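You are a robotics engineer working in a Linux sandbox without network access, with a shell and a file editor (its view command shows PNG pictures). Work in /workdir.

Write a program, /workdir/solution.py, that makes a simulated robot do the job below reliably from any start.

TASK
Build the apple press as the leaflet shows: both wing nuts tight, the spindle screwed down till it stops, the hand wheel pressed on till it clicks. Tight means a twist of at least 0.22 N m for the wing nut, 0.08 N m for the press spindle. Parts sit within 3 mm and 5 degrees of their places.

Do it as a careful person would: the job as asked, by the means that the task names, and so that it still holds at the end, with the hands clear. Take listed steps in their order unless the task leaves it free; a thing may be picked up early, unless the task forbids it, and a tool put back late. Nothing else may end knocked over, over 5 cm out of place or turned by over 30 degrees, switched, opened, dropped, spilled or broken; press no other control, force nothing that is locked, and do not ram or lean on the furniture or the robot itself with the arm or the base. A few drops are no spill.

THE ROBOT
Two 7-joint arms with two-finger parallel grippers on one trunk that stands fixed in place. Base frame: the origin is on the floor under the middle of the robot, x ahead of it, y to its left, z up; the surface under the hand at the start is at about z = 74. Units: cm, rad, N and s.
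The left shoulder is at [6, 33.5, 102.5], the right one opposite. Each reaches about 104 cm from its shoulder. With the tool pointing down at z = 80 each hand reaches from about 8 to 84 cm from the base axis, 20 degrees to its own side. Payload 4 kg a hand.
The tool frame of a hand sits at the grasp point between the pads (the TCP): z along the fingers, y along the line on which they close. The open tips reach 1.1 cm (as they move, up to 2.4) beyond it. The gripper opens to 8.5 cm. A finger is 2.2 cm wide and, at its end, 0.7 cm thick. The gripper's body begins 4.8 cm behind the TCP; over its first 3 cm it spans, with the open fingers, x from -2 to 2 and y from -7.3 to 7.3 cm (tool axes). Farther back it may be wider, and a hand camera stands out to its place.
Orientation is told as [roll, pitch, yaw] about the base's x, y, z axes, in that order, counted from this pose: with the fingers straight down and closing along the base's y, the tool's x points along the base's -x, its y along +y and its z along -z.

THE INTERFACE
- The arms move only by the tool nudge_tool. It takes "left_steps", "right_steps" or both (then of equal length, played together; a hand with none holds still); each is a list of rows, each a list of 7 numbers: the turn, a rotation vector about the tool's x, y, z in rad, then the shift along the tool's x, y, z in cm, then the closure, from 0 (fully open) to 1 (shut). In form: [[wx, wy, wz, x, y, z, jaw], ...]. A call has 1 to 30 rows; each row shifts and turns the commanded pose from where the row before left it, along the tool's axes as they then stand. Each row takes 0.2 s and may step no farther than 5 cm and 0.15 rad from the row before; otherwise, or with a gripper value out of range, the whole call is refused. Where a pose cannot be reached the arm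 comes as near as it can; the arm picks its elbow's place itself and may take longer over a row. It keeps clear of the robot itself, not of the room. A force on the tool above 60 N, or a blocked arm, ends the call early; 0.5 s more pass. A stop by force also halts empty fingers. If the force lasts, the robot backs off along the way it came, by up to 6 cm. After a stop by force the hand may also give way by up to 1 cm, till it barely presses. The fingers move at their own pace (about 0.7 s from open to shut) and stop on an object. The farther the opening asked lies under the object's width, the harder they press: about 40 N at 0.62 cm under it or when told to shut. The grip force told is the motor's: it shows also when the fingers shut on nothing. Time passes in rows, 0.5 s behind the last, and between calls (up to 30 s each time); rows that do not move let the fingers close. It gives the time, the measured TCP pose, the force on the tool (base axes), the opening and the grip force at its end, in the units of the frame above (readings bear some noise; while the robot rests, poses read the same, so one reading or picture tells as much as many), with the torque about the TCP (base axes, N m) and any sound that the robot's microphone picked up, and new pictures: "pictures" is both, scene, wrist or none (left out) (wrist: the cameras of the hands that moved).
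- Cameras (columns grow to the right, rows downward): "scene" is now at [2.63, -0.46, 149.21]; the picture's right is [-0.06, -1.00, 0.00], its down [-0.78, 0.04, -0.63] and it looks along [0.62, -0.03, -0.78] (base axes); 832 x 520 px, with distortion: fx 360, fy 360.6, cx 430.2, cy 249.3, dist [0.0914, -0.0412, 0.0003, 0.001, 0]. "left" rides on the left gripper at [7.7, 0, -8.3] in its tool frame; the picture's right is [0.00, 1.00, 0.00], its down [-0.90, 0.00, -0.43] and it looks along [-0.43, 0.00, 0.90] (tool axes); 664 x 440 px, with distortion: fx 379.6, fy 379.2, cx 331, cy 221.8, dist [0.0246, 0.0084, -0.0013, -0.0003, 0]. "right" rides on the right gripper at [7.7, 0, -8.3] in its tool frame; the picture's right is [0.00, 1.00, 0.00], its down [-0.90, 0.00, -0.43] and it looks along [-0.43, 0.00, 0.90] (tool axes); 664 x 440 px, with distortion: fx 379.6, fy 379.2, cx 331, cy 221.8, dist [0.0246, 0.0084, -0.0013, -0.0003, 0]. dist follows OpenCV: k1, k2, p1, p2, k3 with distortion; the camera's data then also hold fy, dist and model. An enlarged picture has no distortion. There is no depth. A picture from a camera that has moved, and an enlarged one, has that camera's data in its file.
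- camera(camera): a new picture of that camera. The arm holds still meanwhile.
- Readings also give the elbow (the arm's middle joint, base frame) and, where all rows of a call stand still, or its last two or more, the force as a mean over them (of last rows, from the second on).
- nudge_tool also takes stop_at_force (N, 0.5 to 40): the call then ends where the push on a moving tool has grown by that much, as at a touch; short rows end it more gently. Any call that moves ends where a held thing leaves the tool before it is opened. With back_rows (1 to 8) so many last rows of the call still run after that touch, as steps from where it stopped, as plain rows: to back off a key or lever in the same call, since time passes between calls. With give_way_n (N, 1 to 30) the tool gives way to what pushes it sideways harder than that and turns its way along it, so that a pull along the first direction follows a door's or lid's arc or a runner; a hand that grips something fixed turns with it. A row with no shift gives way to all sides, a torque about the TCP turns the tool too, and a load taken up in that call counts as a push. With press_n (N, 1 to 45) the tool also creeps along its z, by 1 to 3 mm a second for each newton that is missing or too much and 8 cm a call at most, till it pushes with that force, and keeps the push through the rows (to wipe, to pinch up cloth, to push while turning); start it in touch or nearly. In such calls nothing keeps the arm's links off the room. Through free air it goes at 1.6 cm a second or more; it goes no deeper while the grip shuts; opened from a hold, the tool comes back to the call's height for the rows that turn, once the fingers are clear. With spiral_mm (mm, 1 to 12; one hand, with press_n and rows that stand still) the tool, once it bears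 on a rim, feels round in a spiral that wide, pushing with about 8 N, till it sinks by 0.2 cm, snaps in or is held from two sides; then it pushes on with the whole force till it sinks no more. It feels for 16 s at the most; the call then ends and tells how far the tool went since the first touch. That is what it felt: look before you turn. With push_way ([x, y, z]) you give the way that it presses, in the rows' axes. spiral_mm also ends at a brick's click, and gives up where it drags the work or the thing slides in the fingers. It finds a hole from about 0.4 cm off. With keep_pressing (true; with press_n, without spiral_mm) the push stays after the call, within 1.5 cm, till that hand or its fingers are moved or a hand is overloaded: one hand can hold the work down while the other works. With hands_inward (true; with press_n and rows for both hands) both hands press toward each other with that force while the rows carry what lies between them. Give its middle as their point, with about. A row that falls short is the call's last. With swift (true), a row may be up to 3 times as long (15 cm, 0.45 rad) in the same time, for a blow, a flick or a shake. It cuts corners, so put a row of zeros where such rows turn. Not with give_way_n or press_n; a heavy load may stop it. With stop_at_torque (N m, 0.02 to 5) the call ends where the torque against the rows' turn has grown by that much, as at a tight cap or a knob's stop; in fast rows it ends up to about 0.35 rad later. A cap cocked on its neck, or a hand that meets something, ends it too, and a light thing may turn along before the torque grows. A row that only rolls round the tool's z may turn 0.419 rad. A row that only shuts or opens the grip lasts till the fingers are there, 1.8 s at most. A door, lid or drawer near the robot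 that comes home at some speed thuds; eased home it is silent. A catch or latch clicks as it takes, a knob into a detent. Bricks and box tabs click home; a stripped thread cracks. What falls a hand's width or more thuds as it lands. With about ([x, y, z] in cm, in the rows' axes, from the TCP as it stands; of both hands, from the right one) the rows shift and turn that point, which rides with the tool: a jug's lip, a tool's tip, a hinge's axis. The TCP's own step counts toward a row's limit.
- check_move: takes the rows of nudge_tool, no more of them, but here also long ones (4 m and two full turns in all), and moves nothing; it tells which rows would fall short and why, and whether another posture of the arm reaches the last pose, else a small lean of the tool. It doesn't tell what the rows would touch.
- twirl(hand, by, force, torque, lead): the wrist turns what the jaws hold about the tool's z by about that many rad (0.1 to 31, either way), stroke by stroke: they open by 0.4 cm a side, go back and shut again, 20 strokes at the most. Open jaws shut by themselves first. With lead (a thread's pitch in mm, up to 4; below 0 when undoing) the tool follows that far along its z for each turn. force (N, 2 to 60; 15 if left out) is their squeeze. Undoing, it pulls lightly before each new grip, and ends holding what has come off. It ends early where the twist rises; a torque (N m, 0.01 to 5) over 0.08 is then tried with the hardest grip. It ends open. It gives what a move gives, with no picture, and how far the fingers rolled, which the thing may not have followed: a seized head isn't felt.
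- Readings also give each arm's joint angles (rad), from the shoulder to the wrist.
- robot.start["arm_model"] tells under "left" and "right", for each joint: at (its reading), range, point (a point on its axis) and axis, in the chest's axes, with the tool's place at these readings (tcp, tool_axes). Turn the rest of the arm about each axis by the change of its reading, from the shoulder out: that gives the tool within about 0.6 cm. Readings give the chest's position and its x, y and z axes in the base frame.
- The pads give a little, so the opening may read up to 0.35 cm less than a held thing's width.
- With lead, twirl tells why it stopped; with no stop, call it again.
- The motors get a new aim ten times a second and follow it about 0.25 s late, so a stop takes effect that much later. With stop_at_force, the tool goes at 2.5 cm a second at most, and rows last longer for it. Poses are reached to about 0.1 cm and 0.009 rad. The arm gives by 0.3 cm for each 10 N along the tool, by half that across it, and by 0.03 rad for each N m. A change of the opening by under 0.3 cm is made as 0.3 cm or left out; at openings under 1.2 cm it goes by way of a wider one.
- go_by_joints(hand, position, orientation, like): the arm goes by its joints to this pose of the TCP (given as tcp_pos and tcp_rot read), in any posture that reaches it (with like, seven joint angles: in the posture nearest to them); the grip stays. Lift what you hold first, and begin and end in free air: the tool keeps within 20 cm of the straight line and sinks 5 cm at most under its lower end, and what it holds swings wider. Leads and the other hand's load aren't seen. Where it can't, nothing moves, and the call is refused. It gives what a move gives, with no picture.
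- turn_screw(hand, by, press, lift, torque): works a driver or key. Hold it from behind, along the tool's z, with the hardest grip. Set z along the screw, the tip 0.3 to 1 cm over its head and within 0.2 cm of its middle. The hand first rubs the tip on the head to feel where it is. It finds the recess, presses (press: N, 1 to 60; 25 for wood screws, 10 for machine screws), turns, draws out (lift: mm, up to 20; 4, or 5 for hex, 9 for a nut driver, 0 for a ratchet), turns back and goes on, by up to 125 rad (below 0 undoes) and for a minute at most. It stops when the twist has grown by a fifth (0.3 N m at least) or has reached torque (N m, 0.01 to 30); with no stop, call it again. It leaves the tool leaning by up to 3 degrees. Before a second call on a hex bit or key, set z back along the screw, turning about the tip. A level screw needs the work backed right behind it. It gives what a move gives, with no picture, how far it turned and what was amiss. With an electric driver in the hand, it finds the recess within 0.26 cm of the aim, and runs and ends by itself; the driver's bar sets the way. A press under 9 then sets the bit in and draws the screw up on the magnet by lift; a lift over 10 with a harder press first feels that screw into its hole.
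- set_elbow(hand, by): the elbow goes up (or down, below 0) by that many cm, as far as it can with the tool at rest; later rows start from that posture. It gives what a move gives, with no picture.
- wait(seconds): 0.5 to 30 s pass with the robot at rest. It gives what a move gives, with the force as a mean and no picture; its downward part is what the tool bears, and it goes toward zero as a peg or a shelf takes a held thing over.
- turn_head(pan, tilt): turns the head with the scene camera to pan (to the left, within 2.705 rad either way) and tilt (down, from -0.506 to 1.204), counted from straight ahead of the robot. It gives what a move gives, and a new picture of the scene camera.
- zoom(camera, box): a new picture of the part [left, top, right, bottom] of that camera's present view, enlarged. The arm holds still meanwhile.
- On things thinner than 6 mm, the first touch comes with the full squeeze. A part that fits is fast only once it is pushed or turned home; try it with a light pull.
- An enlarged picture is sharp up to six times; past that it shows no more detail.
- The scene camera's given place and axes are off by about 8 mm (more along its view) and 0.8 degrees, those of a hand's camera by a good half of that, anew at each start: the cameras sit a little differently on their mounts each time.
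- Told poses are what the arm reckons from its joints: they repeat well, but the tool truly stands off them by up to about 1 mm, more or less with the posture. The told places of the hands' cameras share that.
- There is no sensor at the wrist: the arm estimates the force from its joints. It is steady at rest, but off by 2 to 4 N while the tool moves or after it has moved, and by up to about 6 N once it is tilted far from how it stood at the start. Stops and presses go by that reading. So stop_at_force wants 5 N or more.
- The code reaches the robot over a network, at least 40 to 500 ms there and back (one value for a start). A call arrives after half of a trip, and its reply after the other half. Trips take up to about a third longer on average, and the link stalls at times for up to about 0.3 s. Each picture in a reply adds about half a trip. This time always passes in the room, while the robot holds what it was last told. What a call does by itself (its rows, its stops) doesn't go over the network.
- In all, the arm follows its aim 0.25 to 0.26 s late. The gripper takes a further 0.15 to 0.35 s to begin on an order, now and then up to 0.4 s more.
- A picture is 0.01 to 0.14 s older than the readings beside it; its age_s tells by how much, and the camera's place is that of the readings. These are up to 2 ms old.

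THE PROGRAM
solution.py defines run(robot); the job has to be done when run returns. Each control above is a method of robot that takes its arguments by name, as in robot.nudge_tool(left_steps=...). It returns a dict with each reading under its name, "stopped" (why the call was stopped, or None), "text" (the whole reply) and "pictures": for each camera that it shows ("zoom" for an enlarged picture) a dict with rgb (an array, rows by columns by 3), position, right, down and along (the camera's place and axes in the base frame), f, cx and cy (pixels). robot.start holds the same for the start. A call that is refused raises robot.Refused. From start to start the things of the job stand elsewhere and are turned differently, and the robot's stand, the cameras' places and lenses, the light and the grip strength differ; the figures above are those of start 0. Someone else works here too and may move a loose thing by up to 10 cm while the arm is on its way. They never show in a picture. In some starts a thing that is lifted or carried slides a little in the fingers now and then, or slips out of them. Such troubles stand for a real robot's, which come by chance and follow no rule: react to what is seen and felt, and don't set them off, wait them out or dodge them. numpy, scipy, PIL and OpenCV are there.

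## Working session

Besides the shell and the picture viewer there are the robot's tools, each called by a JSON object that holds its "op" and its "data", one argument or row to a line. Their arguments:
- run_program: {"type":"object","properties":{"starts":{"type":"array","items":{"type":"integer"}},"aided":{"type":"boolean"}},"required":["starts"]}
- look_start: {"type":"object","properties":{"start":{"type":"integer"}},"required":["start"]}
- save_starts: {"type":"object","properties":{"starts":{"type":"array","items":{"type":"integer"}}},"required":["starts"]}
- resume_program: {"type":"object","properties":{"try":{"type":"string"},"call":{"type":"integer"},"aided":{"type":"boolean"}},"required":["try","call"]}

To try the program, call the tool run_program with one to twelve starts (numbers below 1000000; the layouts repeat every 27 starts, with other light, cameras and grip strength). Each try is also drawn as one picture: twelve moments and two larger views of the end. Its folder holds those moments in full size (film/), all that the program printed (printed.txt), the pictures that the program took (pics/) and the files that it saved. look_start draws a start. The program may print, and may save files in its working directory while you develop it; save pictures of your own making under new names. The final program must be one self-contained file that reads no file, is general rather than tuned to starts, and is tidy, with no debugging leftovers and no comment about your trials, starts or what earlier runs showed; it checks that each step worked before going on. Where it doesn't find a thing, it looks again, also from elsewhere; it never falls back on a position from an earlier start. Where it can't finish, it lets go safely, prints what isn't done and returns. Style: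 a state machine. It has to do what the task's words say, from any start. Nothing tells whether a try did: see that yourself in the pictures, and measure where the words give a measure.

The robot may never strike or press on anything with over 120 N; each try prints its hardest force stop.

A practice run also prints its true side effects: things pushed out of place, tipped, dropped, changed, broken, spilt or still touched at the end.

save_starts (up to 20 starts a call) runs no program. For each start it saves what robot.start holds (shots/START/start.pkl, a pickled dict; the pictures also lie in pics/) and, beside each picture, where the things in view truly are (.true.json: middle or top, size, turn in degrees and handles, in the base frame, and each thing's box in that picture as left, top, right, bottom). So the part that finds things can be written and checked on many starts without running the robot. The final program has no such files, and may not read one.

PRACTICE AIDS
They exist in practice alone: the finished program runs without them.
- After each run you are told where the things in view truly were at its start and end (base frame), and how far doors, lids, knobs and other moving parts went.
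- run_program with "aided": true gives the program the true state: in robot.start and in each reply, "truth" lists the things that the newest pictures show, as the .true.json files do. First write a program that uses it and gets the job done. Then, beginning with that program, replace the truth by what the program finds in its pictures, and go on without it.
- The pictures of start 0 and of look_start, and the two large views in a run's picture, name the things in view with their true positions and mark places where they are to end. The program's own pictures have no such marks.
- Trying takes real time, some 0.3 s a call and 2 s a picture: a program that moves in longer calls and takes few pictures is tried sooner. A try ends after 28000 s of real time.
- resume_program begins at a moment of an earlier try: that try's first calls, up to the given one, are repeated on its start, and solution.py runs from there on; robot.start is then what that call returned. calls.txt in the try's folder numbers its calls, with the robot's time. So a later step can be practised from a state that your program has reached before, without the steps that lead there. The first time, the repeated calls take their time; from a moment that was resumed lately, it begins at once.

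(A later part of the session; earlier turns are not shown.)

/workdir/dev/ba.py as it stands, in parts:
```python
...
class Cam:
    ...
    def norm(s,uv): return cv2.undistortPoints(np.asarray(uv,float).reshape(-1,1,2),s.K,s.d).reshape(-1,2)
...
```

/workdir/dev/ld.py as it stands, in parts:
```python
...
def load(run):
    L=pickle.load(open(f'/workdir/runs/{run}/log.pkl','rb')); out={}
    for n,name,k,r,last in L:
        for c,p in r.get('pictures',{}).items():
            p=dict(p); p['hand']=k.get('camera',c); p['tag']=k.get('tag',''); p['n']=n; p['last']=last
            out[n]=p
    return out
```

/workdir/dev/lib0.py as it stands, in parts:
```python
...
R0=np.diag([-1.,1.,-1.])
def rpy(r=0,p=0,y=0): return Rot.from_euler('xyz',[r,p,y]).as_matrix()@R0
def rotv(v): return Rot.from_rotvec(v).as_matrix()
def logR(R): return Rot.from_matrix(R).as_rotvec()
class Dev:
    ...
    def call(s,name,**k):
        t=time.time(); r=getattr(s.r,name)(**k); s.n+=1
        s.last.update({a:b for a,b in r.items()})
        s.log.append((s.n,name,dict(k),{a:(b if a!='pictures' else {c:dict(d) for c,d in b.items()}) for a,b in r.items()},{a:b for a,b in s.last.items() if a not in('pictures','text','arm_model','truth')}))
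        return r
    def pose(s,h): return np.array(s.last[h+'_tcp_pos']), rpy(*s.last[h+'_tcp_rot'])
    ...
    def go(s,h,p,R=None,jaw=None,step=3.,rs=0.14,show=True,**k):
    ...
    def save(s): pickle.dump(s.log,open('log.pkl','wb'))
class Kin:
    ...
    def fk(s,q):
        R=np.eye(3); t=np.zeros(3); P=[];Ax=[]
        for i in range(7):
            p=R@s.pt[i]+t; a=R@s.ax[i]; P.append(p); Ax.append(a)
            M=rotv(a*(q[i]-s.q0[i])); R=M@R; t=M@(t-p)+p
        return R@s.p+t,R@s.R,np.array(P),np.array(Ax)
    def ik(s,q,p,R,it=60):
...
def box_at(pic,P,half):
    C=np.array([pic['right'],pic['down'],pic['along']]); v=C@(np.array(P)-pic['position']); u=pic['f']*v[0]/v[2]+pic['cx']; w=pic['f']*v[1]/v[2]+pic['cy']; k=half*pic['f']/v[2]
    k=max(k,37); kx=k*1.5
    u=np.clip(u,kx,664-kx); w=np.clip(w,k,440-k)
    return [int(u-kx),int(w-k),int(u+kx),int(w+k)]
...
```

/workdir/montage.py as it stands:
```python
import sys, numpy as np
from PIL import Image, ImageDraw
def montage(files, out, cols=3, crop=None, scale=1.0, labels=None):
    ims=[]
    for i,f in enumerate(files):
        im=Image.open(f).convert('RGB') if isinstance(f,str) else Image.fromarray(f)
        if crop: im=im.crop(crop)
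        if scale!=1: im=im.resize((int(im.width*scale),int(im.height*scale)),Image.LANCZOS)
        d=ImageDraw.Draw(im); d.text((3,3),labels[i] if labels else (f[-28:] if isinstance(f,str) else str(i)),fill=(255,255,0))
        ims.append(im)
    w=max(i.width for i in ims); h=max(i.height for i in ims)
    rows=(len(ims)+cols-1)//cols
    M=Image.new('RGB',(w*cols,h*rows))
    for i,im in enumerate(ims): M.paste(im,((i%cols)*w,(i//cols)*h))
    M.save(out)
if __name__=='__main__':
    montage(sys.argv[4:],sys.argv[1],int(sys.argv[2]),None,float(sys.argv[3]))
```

View /workdir/tmp/m1.png

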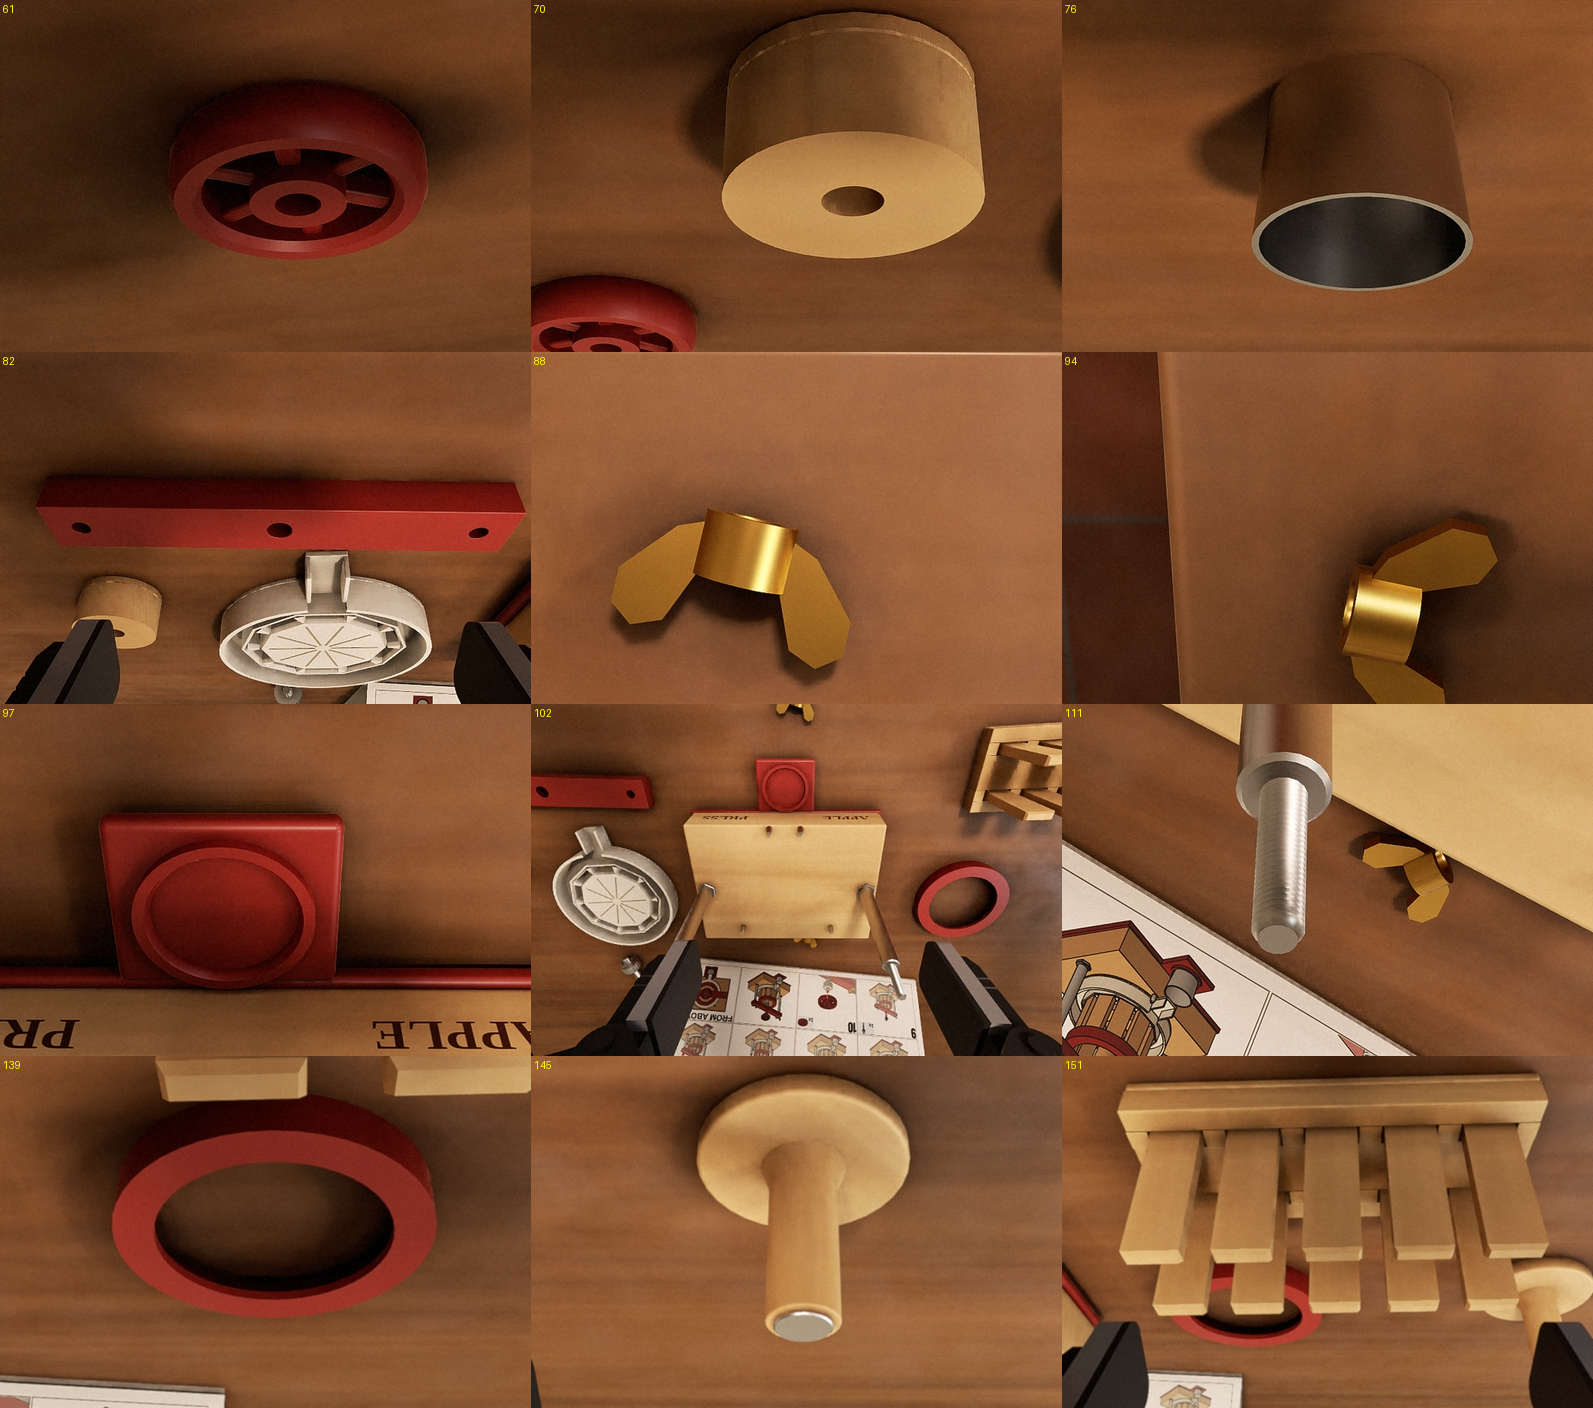

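View /workdir/tmp/m2.png

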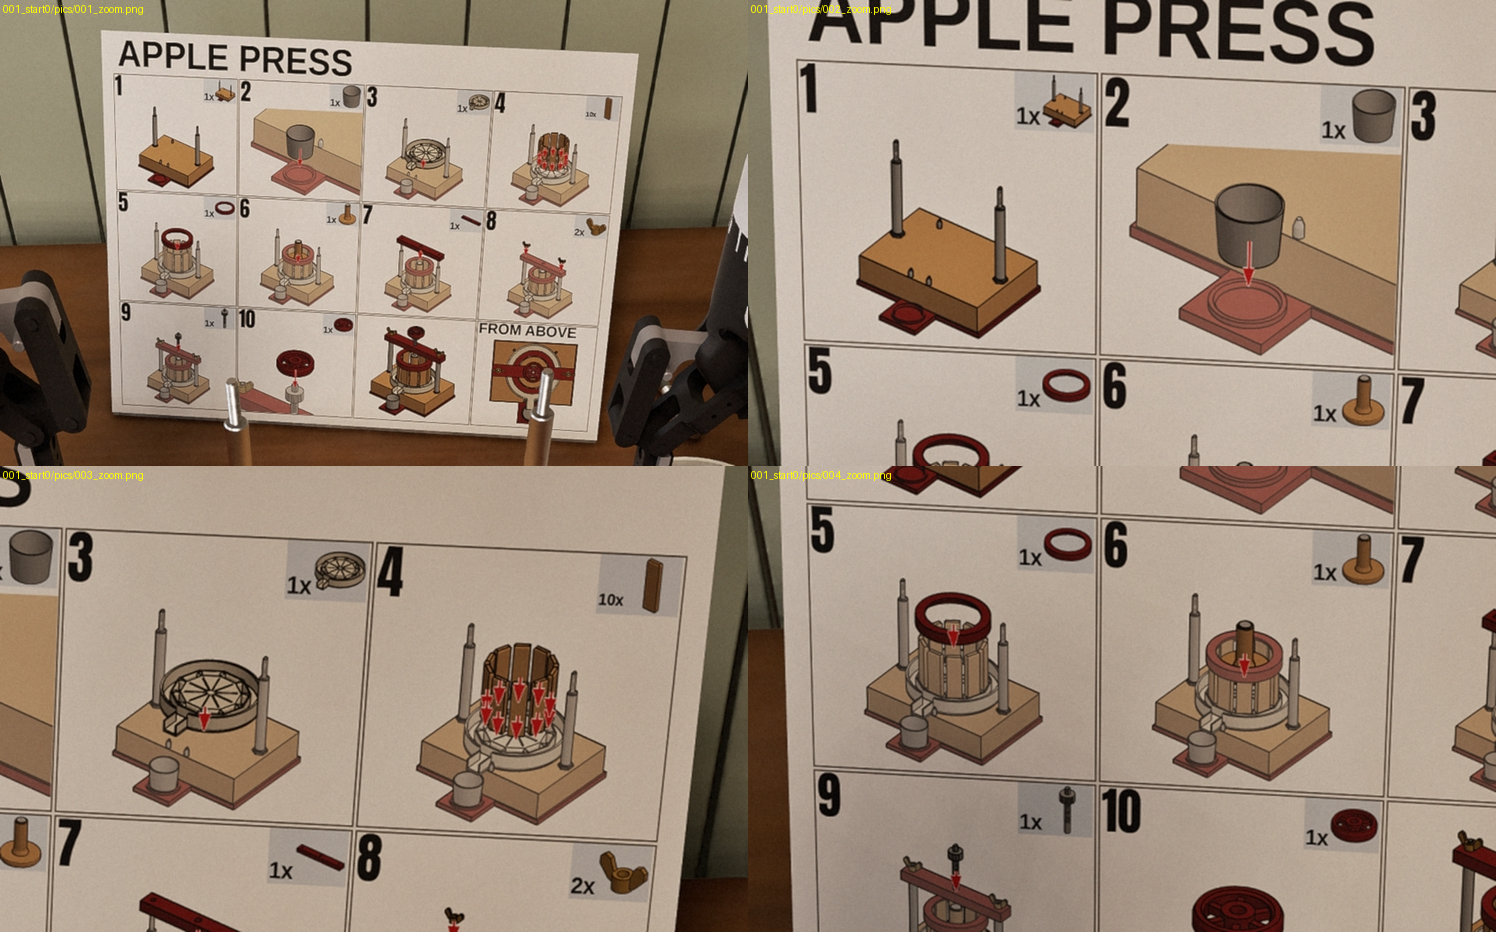

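```bash
cd /workdir && python3 - <<'E'
import sys,pickle; sys.path.insert(0,'dev')
from lib0 import *
np.set_printoptions(precision=2,suppress=True,linewidth=170)
for s in (0,7):
  st=pickle.load(open(f'shots/{s}/start.pkl','rb'))
  for h in ('left','right'):
    k=Kin(st,h); p,R,P,A=k.fk(np.zeros(7)); print(s,h,'tcp',p,'R',R.T.ravel()); print(np.c_[P,A].T) if s==0 else None
print([ (k,v) for k,v in st.items() if k not in('pictures','text','arm_model')][-6:])
print(st['pictures']['left'].keys())
L=pickle.load(open('runs/004_start0/log.pkl','rb'))
st=pickle.load(open(f'shots/0/start.pkl','rb'))
last=None
for n,name,k,r,l in L:
    if name=='zoom':
        h=k['camera']; K=Kin(st,h); q=np.array(l[h+'_joint angles']); p,R,P,A=K.fk(q)
        S=P[1];E=P[3];W=P[5]; u=(W-S)/np.linalg.norm(W-S); up=np.array([0,0,1.])-u*u[2]; up/=np.linalg.norm(up); e=E-S
        if n%2: print(n,h,np.array(l[h+'_tcp_pos']),np.array(l[h+'_tcp_rot']),q,'swiv %.2f'%np.arctan2(e@np.cross(u,up),e@up))
E
```

```text
0 left tcp [  5.96  32.88 206.95] R [-1. -0. -0.  0. -1. -0. -0. -0.  1.]
[[  5.97   5.96   5.96   5.96   5.96   5.96   5.96]
 [ 33.01  33.55  34.18  33.55  32.91  32.89  32.88]
 [ 89.65 102.49 123.53 144.56 165.41 176.   192.75]
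 [  0.    -0.    -0.    -0.    -0.    -0.    -0.  ]
 [  0.     1.    -0.     1.    -0.     1.    -0.  ]
 [ -1.     0.     1.     0.     1.     0.     1.  ]]
0 right tcp [  6.   -32.85 206.96] R [-1. -0.  0.  0. -1.  0.  0.  0.  1.]
[[  5.99   5.99   5.99   5.99   5.99   6.     6.  ]
 [-32.99 -33.53 -34.16 -33.53 -32.88 -32.87 -32.85]
 [ 89.65 102.49 123.53 144.57 165.41 176.01 192.75]
 [  0.    -0.    -0.    -0.     0.    -0.    -0.  ]
 [  0.     1.    -0.     1.     0.     1.    -0.  ]
 [  1.     0.    -1.    -0.    -1.    -0.    -1.  ]]
7 left tcp [  6.01  32.85 206.95] R [-1. -0.  0.  0. -1.  0.  0.  0.  1.]
7 right tcp [  6.02 -32.86 206.95] R [-1. -0.  0.  0. -1.  0.  0.  0.  1.]
[('right_grip_force', 0.2), ('right_joint angles', [0.407, 0.412, -0.279, 1.29, 0.112, 1.454, 2.463]), ('right_elbow', [21.58, -26.89, 141.12]), ('chest position', [-0.0, -0.01, 102.48]), ('chest axes', [[1.0, 0.0, 0.0], [0.0, 1.0, 0.0], [0.0, 0.0, 1.0]]), ('head pan, tilt', [0.227, 0.902])]
dict_keys(['position', 'right', 'down', 'along', 'f', 'cx', 'cy', 'fy', 'dist', 'model', 'age_s', 'rgb'])
3 right [ 49.77 -21.87 102.82] [ 0. -0.  0.] [-0.39  0.57 -1.08  1.45  0.5   1.42  2.44] swiv 0.62
9 left [ 42.99  29.95 112.03] [ 0. -0.  0.] [-0.38  0.17 -0.56  1.46  0.09  1.54  2.96] swiv -0.14
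37 right [ 69.26 -29.85  89.2 ] [ 0.   -0.   -0.01] [-0.28  1.09 -1.01  0.92  0.85  1.48  2.68] swiv 0.90
43 right [ 61.57 -29.69  87.54] [-0.   -0.5  -0.01] [-0.54  0.75 -0.96  1.91  1.4   0.65  1.88] swiv 0.63
49 right [ 76.13 -30.98  88.4 ] [ 0.  -0.3 -0. ] [-0.36  1.09 -1.06  1.07  1.06  1.16  2.57] swiv 0.93
55 right [ 80.41 -29.36  88.2 ] [ 0.05 -0.08 -0.78] [ 0.05  1.35 -0.9   0.03  0.93  1.68  2.29] swiv 1.22
61 right [ 70.8  -49.17  84.53] [ 0.01 -0.59 -0.3 ] [-0.89  1.39 -1.54  1.64  1.92  1.25  2.  ] swiv 1.45
67 right [ 74.66 -48.51  85.77] [-0.02  0.05 -0.67] [-0.22  1.4  -1.8   0.03  1.79  1.81  2.65] swiv 1.84
73 right [ 60.99 -59.53  87.53] [ 0.   0.3 -0. ] [-0.27  1.15  0.54  0.55  2.81 -1.77  0.55] swiv -0.47
79 right [ 57.66 -33.41  89.47] [0.   0.31 0.01] [ 0.32  0.93  0.76  1.1   2.64 -1.61  0.36] swiv -0.60
83 right [ 47.51 -33.38  86.47] [-0.01 -0.5  -0.  ] [ 0.71  0.45  0.95  2.41  1.39 -0.41  1.75] swiv -0.39
91 right [41.03 -1.98 82.78] [-0.   -0.5   0.01] [ 1.67  0.77  1.    2.12  2.25 -0.3  -0.1 ] swiv -0.64
97 right [48.74 -2.98 88.57] [ 0.  -0.2 -0. ] [ 1.27  0.72  0.96  1.69  2.51 -0.89 -0.12] swiv -0.61
111 right [ 62.71 -16.67 104.94] [ 0.   -0.3   0.59] [ 0.67  0.55  0.79  1.28  2.56 -1.24  0.73] swiv -0.45
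139 left [57.19 20.47 90.02] [-0.   -0.5  -0.01] [-0.46  0.87 -1.31  1.96  1.51  1.03  1.62] swiv -0.90
145 left [56.85 44.18 91.94] [-0.  -0.5  0. ] [-1.09  1.29 -1.82  1.95  1.61  1.39  2.21] swiv -1.56
151 left [41.76 27.58 92.79] [ 0.01 -0.5   0.  ] [-0.94  0.53 -1.61  2.39  1.35  0.81  1.55] swiv -0.68
```

```bash
cd /workdir && df -h . | tail -1 && cat > dev/e4.py <<'E'
def look(y,z):
    y=np.array(y,float);z=np.array(z,float);z/=np.linalg.norm(z);y-=z*(y@z);y/=np.linalg.norm(y);return np.c_[np.cross(y,z),y,z]
def run(robot):
    d=Dev(robot); f=open('out.txt','w')
    def P(*a): print(*a,file=f,flush=True)
    h='right'
    r=d.call('check_move',right_steps=[[0,0,0,-20,0,0,0],[0,0,0,-30,0,0,0],[0,0,0,0,0,5,0]]); P({k:v for k,v in r.items() if k!='pictures'})
    r=d.call('check_move',right_steps=[[0,0,0,-5,0,0,0],[0,0,0,0,0,5,0]]); P({k:v for k,v in r.items() if k!='pictures'})
    t=d.last['clock']; r=d.call('set_elbow',hand=h,by=20); P(r['clock']-t,r['text'])
    K=Kin(robot.start,h)
    for p,rr in (((55,-30,105),(0,-0.3,-2.9)),((65,-12,100),(0,0.3,-2.6))):
        q,e=K.ik([0,0.5,0,1.2,0,1.3,0],np.array(p,float),rpy(*rr)); t=d.last['clock']
        try:
            r=d.call('go_by_joints',hand=h,position=list(p),orientation=list(rr),like=list(map(float,q))); P(np.round(q,2),e,r['clock']-t,r['text'])
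        except robot.Refused as e: P('refused',e)
    # small moves
    rng=np.random.default_rng(0)
    for mode in ('plain','still'):
      for size in (0.02,0.05,0.1,0.3,1.0):
        E=[]
        for i in range(6):
            p0,Ra=d.pose(h); v=rng.normal(size=3); v*=size/np.linalg.norm(v)
            rows=[[0,0,0,*map(float,Ra.T@v),0]]+([[0]*7]*2 if mode=='still' else [])
            r=d.call('nudge_tool',right_steps=rows); p1,Rb=d.pose(h); E.append(np.r_[p1-p0-v,logR(Rb@Ra.T)*10, (p1-p0)@v/size**2])
        P(mode,size); P(np.round(E,2))
    # gripper side views
    K2=Kin(robot.start,'left')
    d.go(h,(55,-22,112),show=False)
    def gj(h,p,R,seed):
        k=K if h=='right' else K2; q,e=k.ik(seed,np.array(p,float),R); rr=Rot.from_matrix(R@R0).as_euler('xyz')
        try: d.call('go_by_joints',hand=h,position=list(map(float,p)),orientation=list(map(float,rr)),like=list(map(float,q)))
        except robot.Refused as e: P('refused',e)
    gj('left',(45,22,108),look((1,0,0),(0,-1,-0.5)),[0,0.3,0,1.8,-1,1.3,0])
    gj(h,(45,-14,104),rpy(0,0,-np.pi/2),[0,0.3,0,1.5,0,1.3,1.5])
    P(d.last['left_tcp_rot'],d.last['right_tcp_rot'])
    for yaw in (-np.pi/2,-np.pi):
        d.go(h,(45,-14,104),rpy(0,0,yaw+0.001),show=False)
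        for jaw in (0,0.75,1):
            d.call('nudge_tool',right_steps=[[0]*6+[jaw]]*3); d.jaw[h]=jaw
            r=d.call('camera',camera='left'); pic=r['pictures']['left']
            d.call('zoom',camera='left',box=box_at(pic,(45,-14,108),7.5))
    d.save()
E
cat dev/lib0.py dev/e4.py > solution.py
```

```text
/dev/vda        252G  1.7G   80G   3% /
```

{"op": "run_program", "data": {
  "starts": [0],
  "aided": true
}}

```text
start 0: the program ran to its end; ended at 102 s after 88 calls; force stops 0; side effects: none; picture: runs/007_start0/film.png
truly, at the start (base frame, cm): steel juice cup middle [59.2, -59.5, 75.8], turned 124.0 degrees; juice pan middle [70.5, -29.8, 75.3], turned -86.0 degrees; basket stave middle [51.0, 35.5, 79.1], turned -88.0 degrees; basket stave middle [51.1, 31.5, 79.1], turned -88.0 degrees; basket stave middle [51.2, 27.5, 79.1], turned -88.0 degrees; basket stave middle [51.3, 23.5, 79.1], turned -88.0 degrees; basket stave middle [51.5, 19.5, 79.1], turned -88.0 degrees; basket stave middle [56.0, 35.7, 79.1], turned -88.0 degrees; basket stave middle [56.1, 31.7, 79.1], turned -88.0 degrees; basket stave middle [56.2, 27.7, 79.1], turned -88.0 degrees; basket stave middle [56.3, 23.7, 79.1], turned -88.0 degrees; basket stave middle [56.5, 19.7, 79.1], turned -88.0 degrees; basket hoop middle [72.4, 20.5, 74.9], turned -164.0 degrees; pressing plate middle [70.4, 44.2, 78.3], turned 41.0 degrees; cross beam middle [56.2, -33.4, 75.0], turned 89.0 degrees; wing nut middle [80.3, -2.1, 74.7], turned 66.0 degrees
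truly, at the end (base frame, cm): steel juice cup middle [59.2, -59.5, 75.8], turned 124.0 degrees; juice pan middle [70.5, -29.8, 75.3], turned -86.0 degrees; basket stave middle [51.0, 35.5, 79.1], turned -88.0 degrees; basket stave middle [51.1, 31.5, 79.1], turned -88.0 degrees; basket stave middle [51.2, 27.5, 79.1], turned -88.0 degrees; basket stave middle [51.3, 23.5, 79.1], turned -88.0 degrees; basket stave middle [51.5, 19.5, 79.1], turned -88.0 degrees; basket stave middle [56.0, 35.7, 79.1], turned -88.0 degrees; basket stave middle [56.1, 31.7, 79.1], turned -88.0 degrees; basket stave middle [56.2, 27.7, 79.1], turned -88.0 degrees; basket stave middle [56.3, 23.7, 79.1], turned -88.0 degrees; basket stave middle [56.5, 19.7, 79.1], turned -88.0 degrees; basket hoop middle [72.4, 20.5, 74.9], turned -164.0 degrees; pressing plate middle [70.4, 44.2, 78.3], turned 41.0 degrees; cross beam middle [56.2, -33.4, 75.0], turned 89.0 degrees; wing nut middle [47.3, -3.7, 74.7], turned 77.0 degrees
```

```bash
cd /workdir && cut -c1-700 runs/007_start0/out.txt | grep -v '^$' | head -100; ls runs/007_start0/pics | tail -26 | grep png | tr '\n' ' '
```

```text
{'stopped': None, 'text': 'right hand would fall short: row 2, 3 (row 2: joint 4 at its end (1 is at the shoulder); short by 28.1 cm and 0.0 rad; no clear posture reaches the last pose from here)', 'right hand would fall short': 'row 2, 3 (row 2: joint 4 at its end (1 is at the shoulder); short by 28.1 cm and 0.0 rad; no clear posture reaches the last pose from here)', 'truth': [{'name': 'steel juice cup', 'centre': [59.2, -59.5, 75.8], 'size': [4.8, 4.8, 3.6], 'yaw': 124.0, 'tilt': 0, 'foot_top_z': [74.0, 77.6]}, {'name': 'juice pan', 'centre': [70.5, -29.8, 75.3], 'size': [16.0, 18.8, 2.6], 'yaw': -86.0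, 'tilt': 0, 'foot_top_z': [74.0, 76.6]}, {'name': 'basket stave', 'centre': [51.0, 35.5
{'stopped': None, 'text': 'every row is in reach', 'every row is in reach': '', 'truth': [{'name': 'steel juice cup', 'centre': [59.2, -59.5, 75.8], 'size': [4.8, 4.8, 3.6], 'yaw': 124.0, 'tilt': 0, 'foot_top_z': [74.0, 77.6]}, {'name': 'juice pan', 'centre': [70.5, -29.8, 75.3], 'size': [16.0, 18.8, 2.6], 'yaw': -86.0, 'tilt': 0, 'foot_top_z': [74.0, 76.6]}, {'name': 'basket stave', 'centre': [51.0, 35.5, 79.1], 'size': [2.6, 0.9, 9.0], 'yaw': -88.0, 'tilt': 0, 'foot_top_z': [74.6, 83.6]}, {'name': 'basket stave', 'centre': [51.1, 31.5, 79.1], 'size': [2.6, 0.9, 9.0], 'yaw': -88.0, 'tilt': 0, 'foot_top_z': [74.6, 83.6]}, {'name': 'basket stave', 'centre': [51.2, 27.5, 79.1], 'size': [2.6, 0
2.5 clock: 2.5
left_tcp_pos: [43.06, 16.19, 110.64]
left_tcp_rot: [0.0, -0.002, 0.002]
left_contact_force: [0.0, 0.0, 0.0]
left_torque: [0.0, 0.0, 0.0]
left_finger_gap: 8.52
left_grip_force: 0.0
left_joint angles: [-0.049, 0.283, -0.651, 1.393, 0.171, 1.522, 2.55]
left_elbow: [17.31, 34.2, 142.99]
right_tcp_pos: [49.76, -21.86, 102.83]
right_tcp_rot: [0.002, -0.002, 0.0]
right_contact_force: [0.2, -0.8, -0.3]
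right_torque: [0.17, 0.07, 0.0]
right_finger_gap: 8.52
right_grip_force: 0.1
right_joint angles: [0.077, 0.372, -0.246, 1.468, 0.091, 1.311, 2.813]
right_elbow: [21.11, -32.4, 141.71]
right hand out of reach, approached as far as the arm can: row 1
chest position: [-0.02, 0.01, 102.49]
chest axes: [[1.0, 0.0, 0.0], [0.0, 1.0, 0.0], [0.0, 0.0, 1.0]]
head pan, tilt: [-0.056, 0.895]
[ 0.07  0.69 -0.04  0.9   0.07  1.85  0.15] 2.697211940017041e-07 8.4 clock: 10.9
left_tcp_pos: [43.06, 16.19, 110.65]
left_tcp_rot: [0.0, -0.002, 0.002]
left_contact_force: [0.5, 0.4, -0.3]
left_torque: [-0.06, 0.04, 0.04]
left_finger_gap: 8.52
left_grip_force: 0.0
left_joint angles: [-0.049, 0.283, -0.651, 1.393, 0.171, 1.522, 2.55]
left_elbow: [17.31, 34.2, 142.99]
right_tcp_pos: [55.01, -30.02, 105.03]
right_tcp_rot: [0.0, -0.297, -2.897]
right_contact_force: [-0.4, -1.6, 0.0]
right_torque: [0.28, 0.09, 0.06]
right_finger_gap: 8.52
right_grip_force: 0.1
right_joint angles: [0.082, 0.684, -0.012, 0.902, 0.054, 1.848, 0.159]
right_elbow: [32.5, -31.4, 135.1]
chest position: [-0.02, 0.01, 102.49]
chest axes: [[1.0, 0.0, 0.0], [0.0, 1.0, 0.0], [0.0, 0.0, 1.0]]
head pan, tilt: [-0.056, 0.895]
[ 0.21  0.6  -0.17  1.24  0.04  1.02  0.19] 4.875288653683659e-05 3.1999999999999993 clock: 14.1
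left_tcp_pos: [43.06, 16.2, 110.65]
left_tcp_rot: [0.0, -0.002, 0.002]
left_contact_force: [0.2, 0.2, -0.2]
left_torque: [-0.05, 0.02, 0.1]
left_finger_gap: 8.52
left_grip_force: 0.0
left_joint angles: [-0.051, 0.283, -0.651, 1.393, 0.171, 1.522, 2.55]
left_elbow: [17.31, 34.2, 142.99]
right_tcp_pos: [64.99, -12.03, 99.95]
right_tcp_rot: [0.0, 0.296, -2.602]
right_contact_force: [0.2, -0.8, -0.6]
right_torque: [0.28, 0.03, 0.04]
right_finger_gap: 8.52
right_grip_force: 0.1
right_joint angles: [0.229, 0.595, -0.141, 1.234, 0.023, 1.026, 0.195]
right_elbow: [28.99, -28.22, 137.41]
chest position: [-0.02, 0.01, 102.49]
chest axes: [[1.0, 0.0, 0.0], [0.0, 1.0, 0.0], [0.0, 0.0, 1.0]]
head pan, tilt: [-0.056, 0.895]
plain 0.02
[[-0.    0.03 -0.01  0.    0.    0.    0.18]
 [-0.    0.01 -0.02  0.    0.    0.    0.13]
 [ 0.06 -0.    0.16  0.    0.    0.   -0.14]
 [ 0.02  0.01 -0.01  0.    0.    0.   -0.01]
 [-0.08  0.02 -0.    0.    0.    0.    4.54]
 [ 0.06  0.   -0.01  0.    0.    0.   -0.91]]
plain 0.05
[[-0.02 -0.05  0.01  0.    0.    0.    0.  ]
 [-0.04  0.02 -0.01  0.    0.    0.    0.  ]
 [ 0.06 -0.03 -0.09  0.    0.    0.    3.01]
 [ 0.04  0.02  0.01  0.    0.    0.    0.08]
 [-0.05  0.03  0.01  0.    0.    0.    1.86]
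 [-0.03 -0.02 -0.04  0.    0.    0.    0.05]]
plain 0.1
[[ 0.04  0.02  0.03  0.    0.    0.    0.95]
 [-0.04 -0.06  0.06  0.    0.    0.    1.42]
 [ 0.02  0.05 -0.03  0.    0.    0.    1.42]
 [ 0.   -0.08  0.    0.    0.    0.    0.53]
 [-0.06  0.06  0.03  0.    0.    0.    0.94]
 [ 0.09 -0.01 -0.07  0.    0.    0.   -0.1 ]]
plain 0.3
[[-0.05 -0.05  0.03  0.    0.    0.    1.12]
 [ 0.    0.02  0.02  0.    0.    0.    0.92]
 [ 0.02  0.01 -0.04  0.    0.    0.    0.84]
 [-0.01  0.01  0.08  0.    0.    0.    0.93]
 [-0.02 -0.   -0.13 -0.01  0.01 -0.    0.82]
 [-0.    0.01  0.13  0.02 -0.03  0.    1.14]]
plain 1.0
[[-0.03 -0.04 -0.14  0.    0.04  0.01  0.88]
 [ 0.01  0.02  0.05 -0.01 -0.02 -0.03  1.01]
 [ 0.06 -0.07  0.04 -0.01  0.01  0.    0.94]
 [-0.09  0.09  0.08  0.01 -0.01  0.02  0.95]
 [ 0.03 -0.03 -0.14  0.    0.    0.    0.91]
 [ 0.03 -0.01  0.04  0.01  0.02 -0.01  1.05]]
still 0.02
[[-0.02 -0.02  0.04 -0.01 -0.03  0.01 -0.22]
000_scene.png 084_left.png 085_zoom.png 088_left.png 089_zoom.png 091_left.png 092_zoom.png 096_left.png 097_zoom.png 099_left.png 100_zoom.png 102_left.png 103_zoom.png 
```

```bash
cd /workdir && grep -A50 'still 0.02' runs/007_start0/out.txt | cut -c1-200; python3 montage.py tmp/m1.png 2 1.0 runs/007_start0/pics/{085,089,092,097,100}_zoom.png runs/007_start0/pics/102_left.png; cat runs/007_start0/pics/102_left.json; sed -n 5,12p runs/007_start0/calls.txt
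```

```text
still 0.02
[[-0.02 -0.02  0.04 -0.01 -0.03  0.01 -0.22]
 [ 0.01  0.01 -0.03  0.    0.    0.   -0.3 ]
 [-0.    0.01  0.02  0.    0.    0.    0.  ]
 [ 0.02 -0.01 -0.01  0.    0.    0.    0.  ]
 [ 0.    0.01 -0.01  0.    0.    0.    0.39]
 [ 0.02  0.01 -0.01  0.    0.    0.    0.  ]]
still 0.05
[[-0.03  0.    0.02  0.    0.    0.    1.51]
 [-0.02  0.02 -0.06  0.    0.    0.   -0.33]
 [-0.04  0.    0.09  0.    0.    0.    2.12]
 [ 0.09 -0.02 -0.06  0.    0.    0.    0.81]
 [-0.03 -0.04  0.02  0.    0.    0.    0.03]
 [ 0.04  0.    0.01  0.    0.    0.    0.09]]
still 0.1
[[-0.02 -0.01  0.05  0.    0.    0.    0.99]
 [-0.    0.05 -0.06  0.    0.    0.    0.55]
 [-0.04 -0.03 -0.03  0.    0.    0.    0.65]
 [-0.02 -0.06  0.06  0.    0.    0.    0.82]
 [ 0.09  0.06 -0.03  0.    0.    0.    0.48]
 [-0.06 -0.06 -0.05  0.    0.    0.    0.  ]]
still 0.3
[[ 0.    0.05  0.05  0.    0.    0.    0.8 ]
 [ 0.04 -0.02  0.    0.    0.    0.    1.03]
 [-0.03  0.    0.02  0.    0.    0.    0.97]
 [-0.    0.   -0.01  0.    0.    0.    1.02]
 [ 0.03  0.03 -0.    0.    0.    0.    1.02]
 [ 0.   -0.07  0.05  0.    0.    0.    0.93]]
still 1.0
[[-0.05  0.1  -0.05  0.    0.    0.    0.95]
 [ 0.   -0.09 -0.01  0.    0.    0.    1.01]
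 [ 0.01  0.01  0.01  0.    0.    0.    1.01]
 [ 0.    0.    0.01  0.    0.    0.    1.01]
 [-0.02  0.04 -0.04  0.    0.    0.    1.02]
 [ 0.02 -0.08  0.05 -0.    0.   -0.02  1.08]]
[0.002, -1.103, -1.573] [0.0, 0.0, -1.569]
{"position": [44.93, 32.81, 104.85], "right": [1.0, 0.0004, 0.0008], "down": [-0.0007, -0.0221, 0.9997], "along": [0.0005, -0.9997, -0.0221], "f": 379.6, "cx": 331.0, "cy": 221.8, "fy": 379.2, "dist": [0.0246, 0.0084, -0.0013, -0.0003, 0], "model": "radial", "age_s": 0.028}5 14.1 s go_by_joints
6 14.8 s nudge_tool
7 15.6 s nudge_tool
8 16.3 s nudge_tool
9 17.1 s nudge_tool
10 17.9 s nudge_tool
11 18.6 s nudge_tool
12 19.4 s nudge_tool
```

View /workdir/tmp/m1.png

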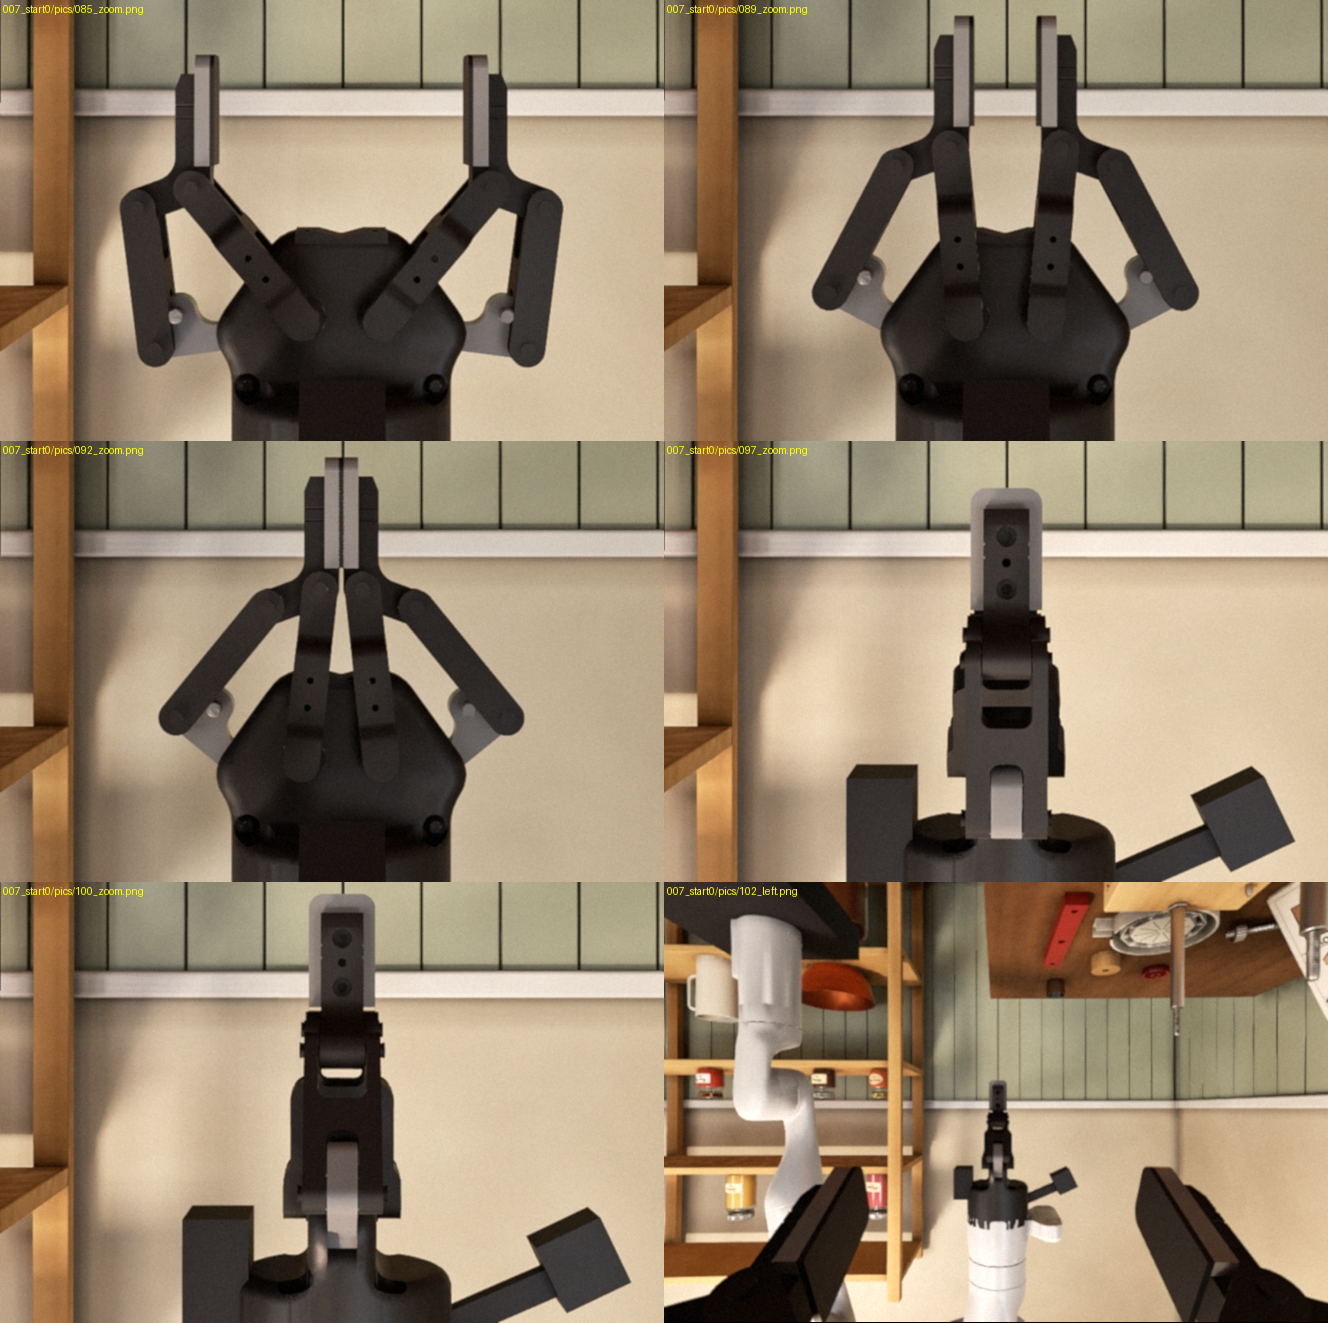

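```bash
cd /workdir && python3 - <<'E'
import sys,pickle; sys.path.insert(0,'dev')
from lib0 import *
np.set_printoptions(precision=2,suppress=True,linewidth=200)
L=pickle.load(open('runs/007_start0/log.pkl','rb'))
c=np.array([65,-12,100.]); R=rpy(0,0.3,-2.6); E=[];Q=[]
for n,name,k,r,l in L[5:65]:
    for row in k['right_steps']: c=c+R@np.array(row[3:6])
    E.append(np.array(l['right_tcp_pos'])-c); Q.append(l['right_joint angles'])
E=np.array(E); print((E.T*100).round().astype(int)); print(E.std(0))
# long moves in run 4: does the commanded pose persist?
L=pickle.load(open('runs/004_start0/log.pkl','rb'))
st=pickle.load(open('shots/0/start.pkl','rb')); c=np.array(st['right_tcp_pos']); R=rpy(*st['right_tcp_rot']); out=[]
for n,name,k,r,l in L[:60]:
    if 'right_steps' in k:
        for row in k['right_steps']: c=c+R@np.array(row[3:6]); R=R@rotv(row[:3])
        out.append(np.r_[n,(np.array(l['right_tcp_pos'])-c)*100,1000*logR(rpy(*l['right_tcp_rot'])@R.T)])
print(np.array(out).round().astype(int).T)
E
```

```text
[[ -1  -2   4   6  -3   3   1  -3   3   7   2  -1   3  -1   2   2  -4   5   0   1   3   2   0  -1  -4  -3   3  -6  -3   0  -2  -1  -1   1   1   2  -1  -3  -7   2  -2   3   1   1  -3  -5   4  -2  -2
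    2  -1  -1   1   1  -4  -4  -2  -2  -4  -2]
 [  0   1   1   2   4   4   0   2  -2   0   3   2   4  -2   3  -5   2   1  -5  -2  -1   0  -1   1  -3  -1  -7   1  -1  -2  -4  -3  -2  -3  -2  -1  -1   0   0  -1  -5  -4  -5   0  -3  -8  -2  -8  -3
   -5  -5  -5  -2  -9   1  -8  -7  -7  -2 -11]
 [ -6  -8   8   7   7   5   6   5  -4  -3  -2  -6  -3   3   1   1   4  -3   0   2  -2   6  -7   6  -8  -3   1   9  -5  -1   3   0   2   1   0  -1   1  -5   4  -2   0   1   6   0  -3   3  -1  -5   0
    0   2   2   2   6   1   0   0   1  -3   1]]
[0.03 0.03 0.04]
[[    2     5     7    14    15    17    18    20    21    23    24    26    27    29    30    32    33    35    36    38    39    41    42    44    45    47    48    50    51    53    54    56
     57    59    60]
 [    0     0     0    -5    -6     6    -4    -4    -5     4    -2  -156  -265  -134  -123  -486  -494    14    21  -124  -280  -343  -337  -219  -219  -167  -173  -387  -573  -868  -881  -305
   -217 -1406 -1391]
 [    0     0     0    -1    -5    -2    -3    -5    -8   -12    -7    62   142  -787  -785  -518  -517   -32   -51    95   154  -212  -210   -62   -65   294   295   470   536   737  1101 -2929
  -3138 -3476 -3476]
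 [    0     0     0     1     4     3     1     1     6     2    -2    14    16     0    -4    11    10    24     8    -4    -1  -238  -244  -133  -132   110   105   247   307   444   563  -360
   -430  -476  -475]
 [    0     0     0     4    -3     0     3     3     2     2     2     6     7     2     0     1     4     6     6   -16   -38   -40   -41   -37   -35   -41   -39   -66   -87     3   103    79
     58    50    60]
 [    0     0     0     2     0     3     6    -1     0    -2    -6    -4   -10   -10   -10    -5    -4    -7   -10  -125  -241  -239  -236  -241  -244  -238  -235  -325  -417  -504  -548  -539
   -534  -536  -545]
 [    0     0     0     2     2     1     0     4    -1    -4    -3   208   369   370   370   368   368   373   368   368   367   371   365   372   369   368   366   624   873  1732  2528  2453
   2385  2387  2385]]
```

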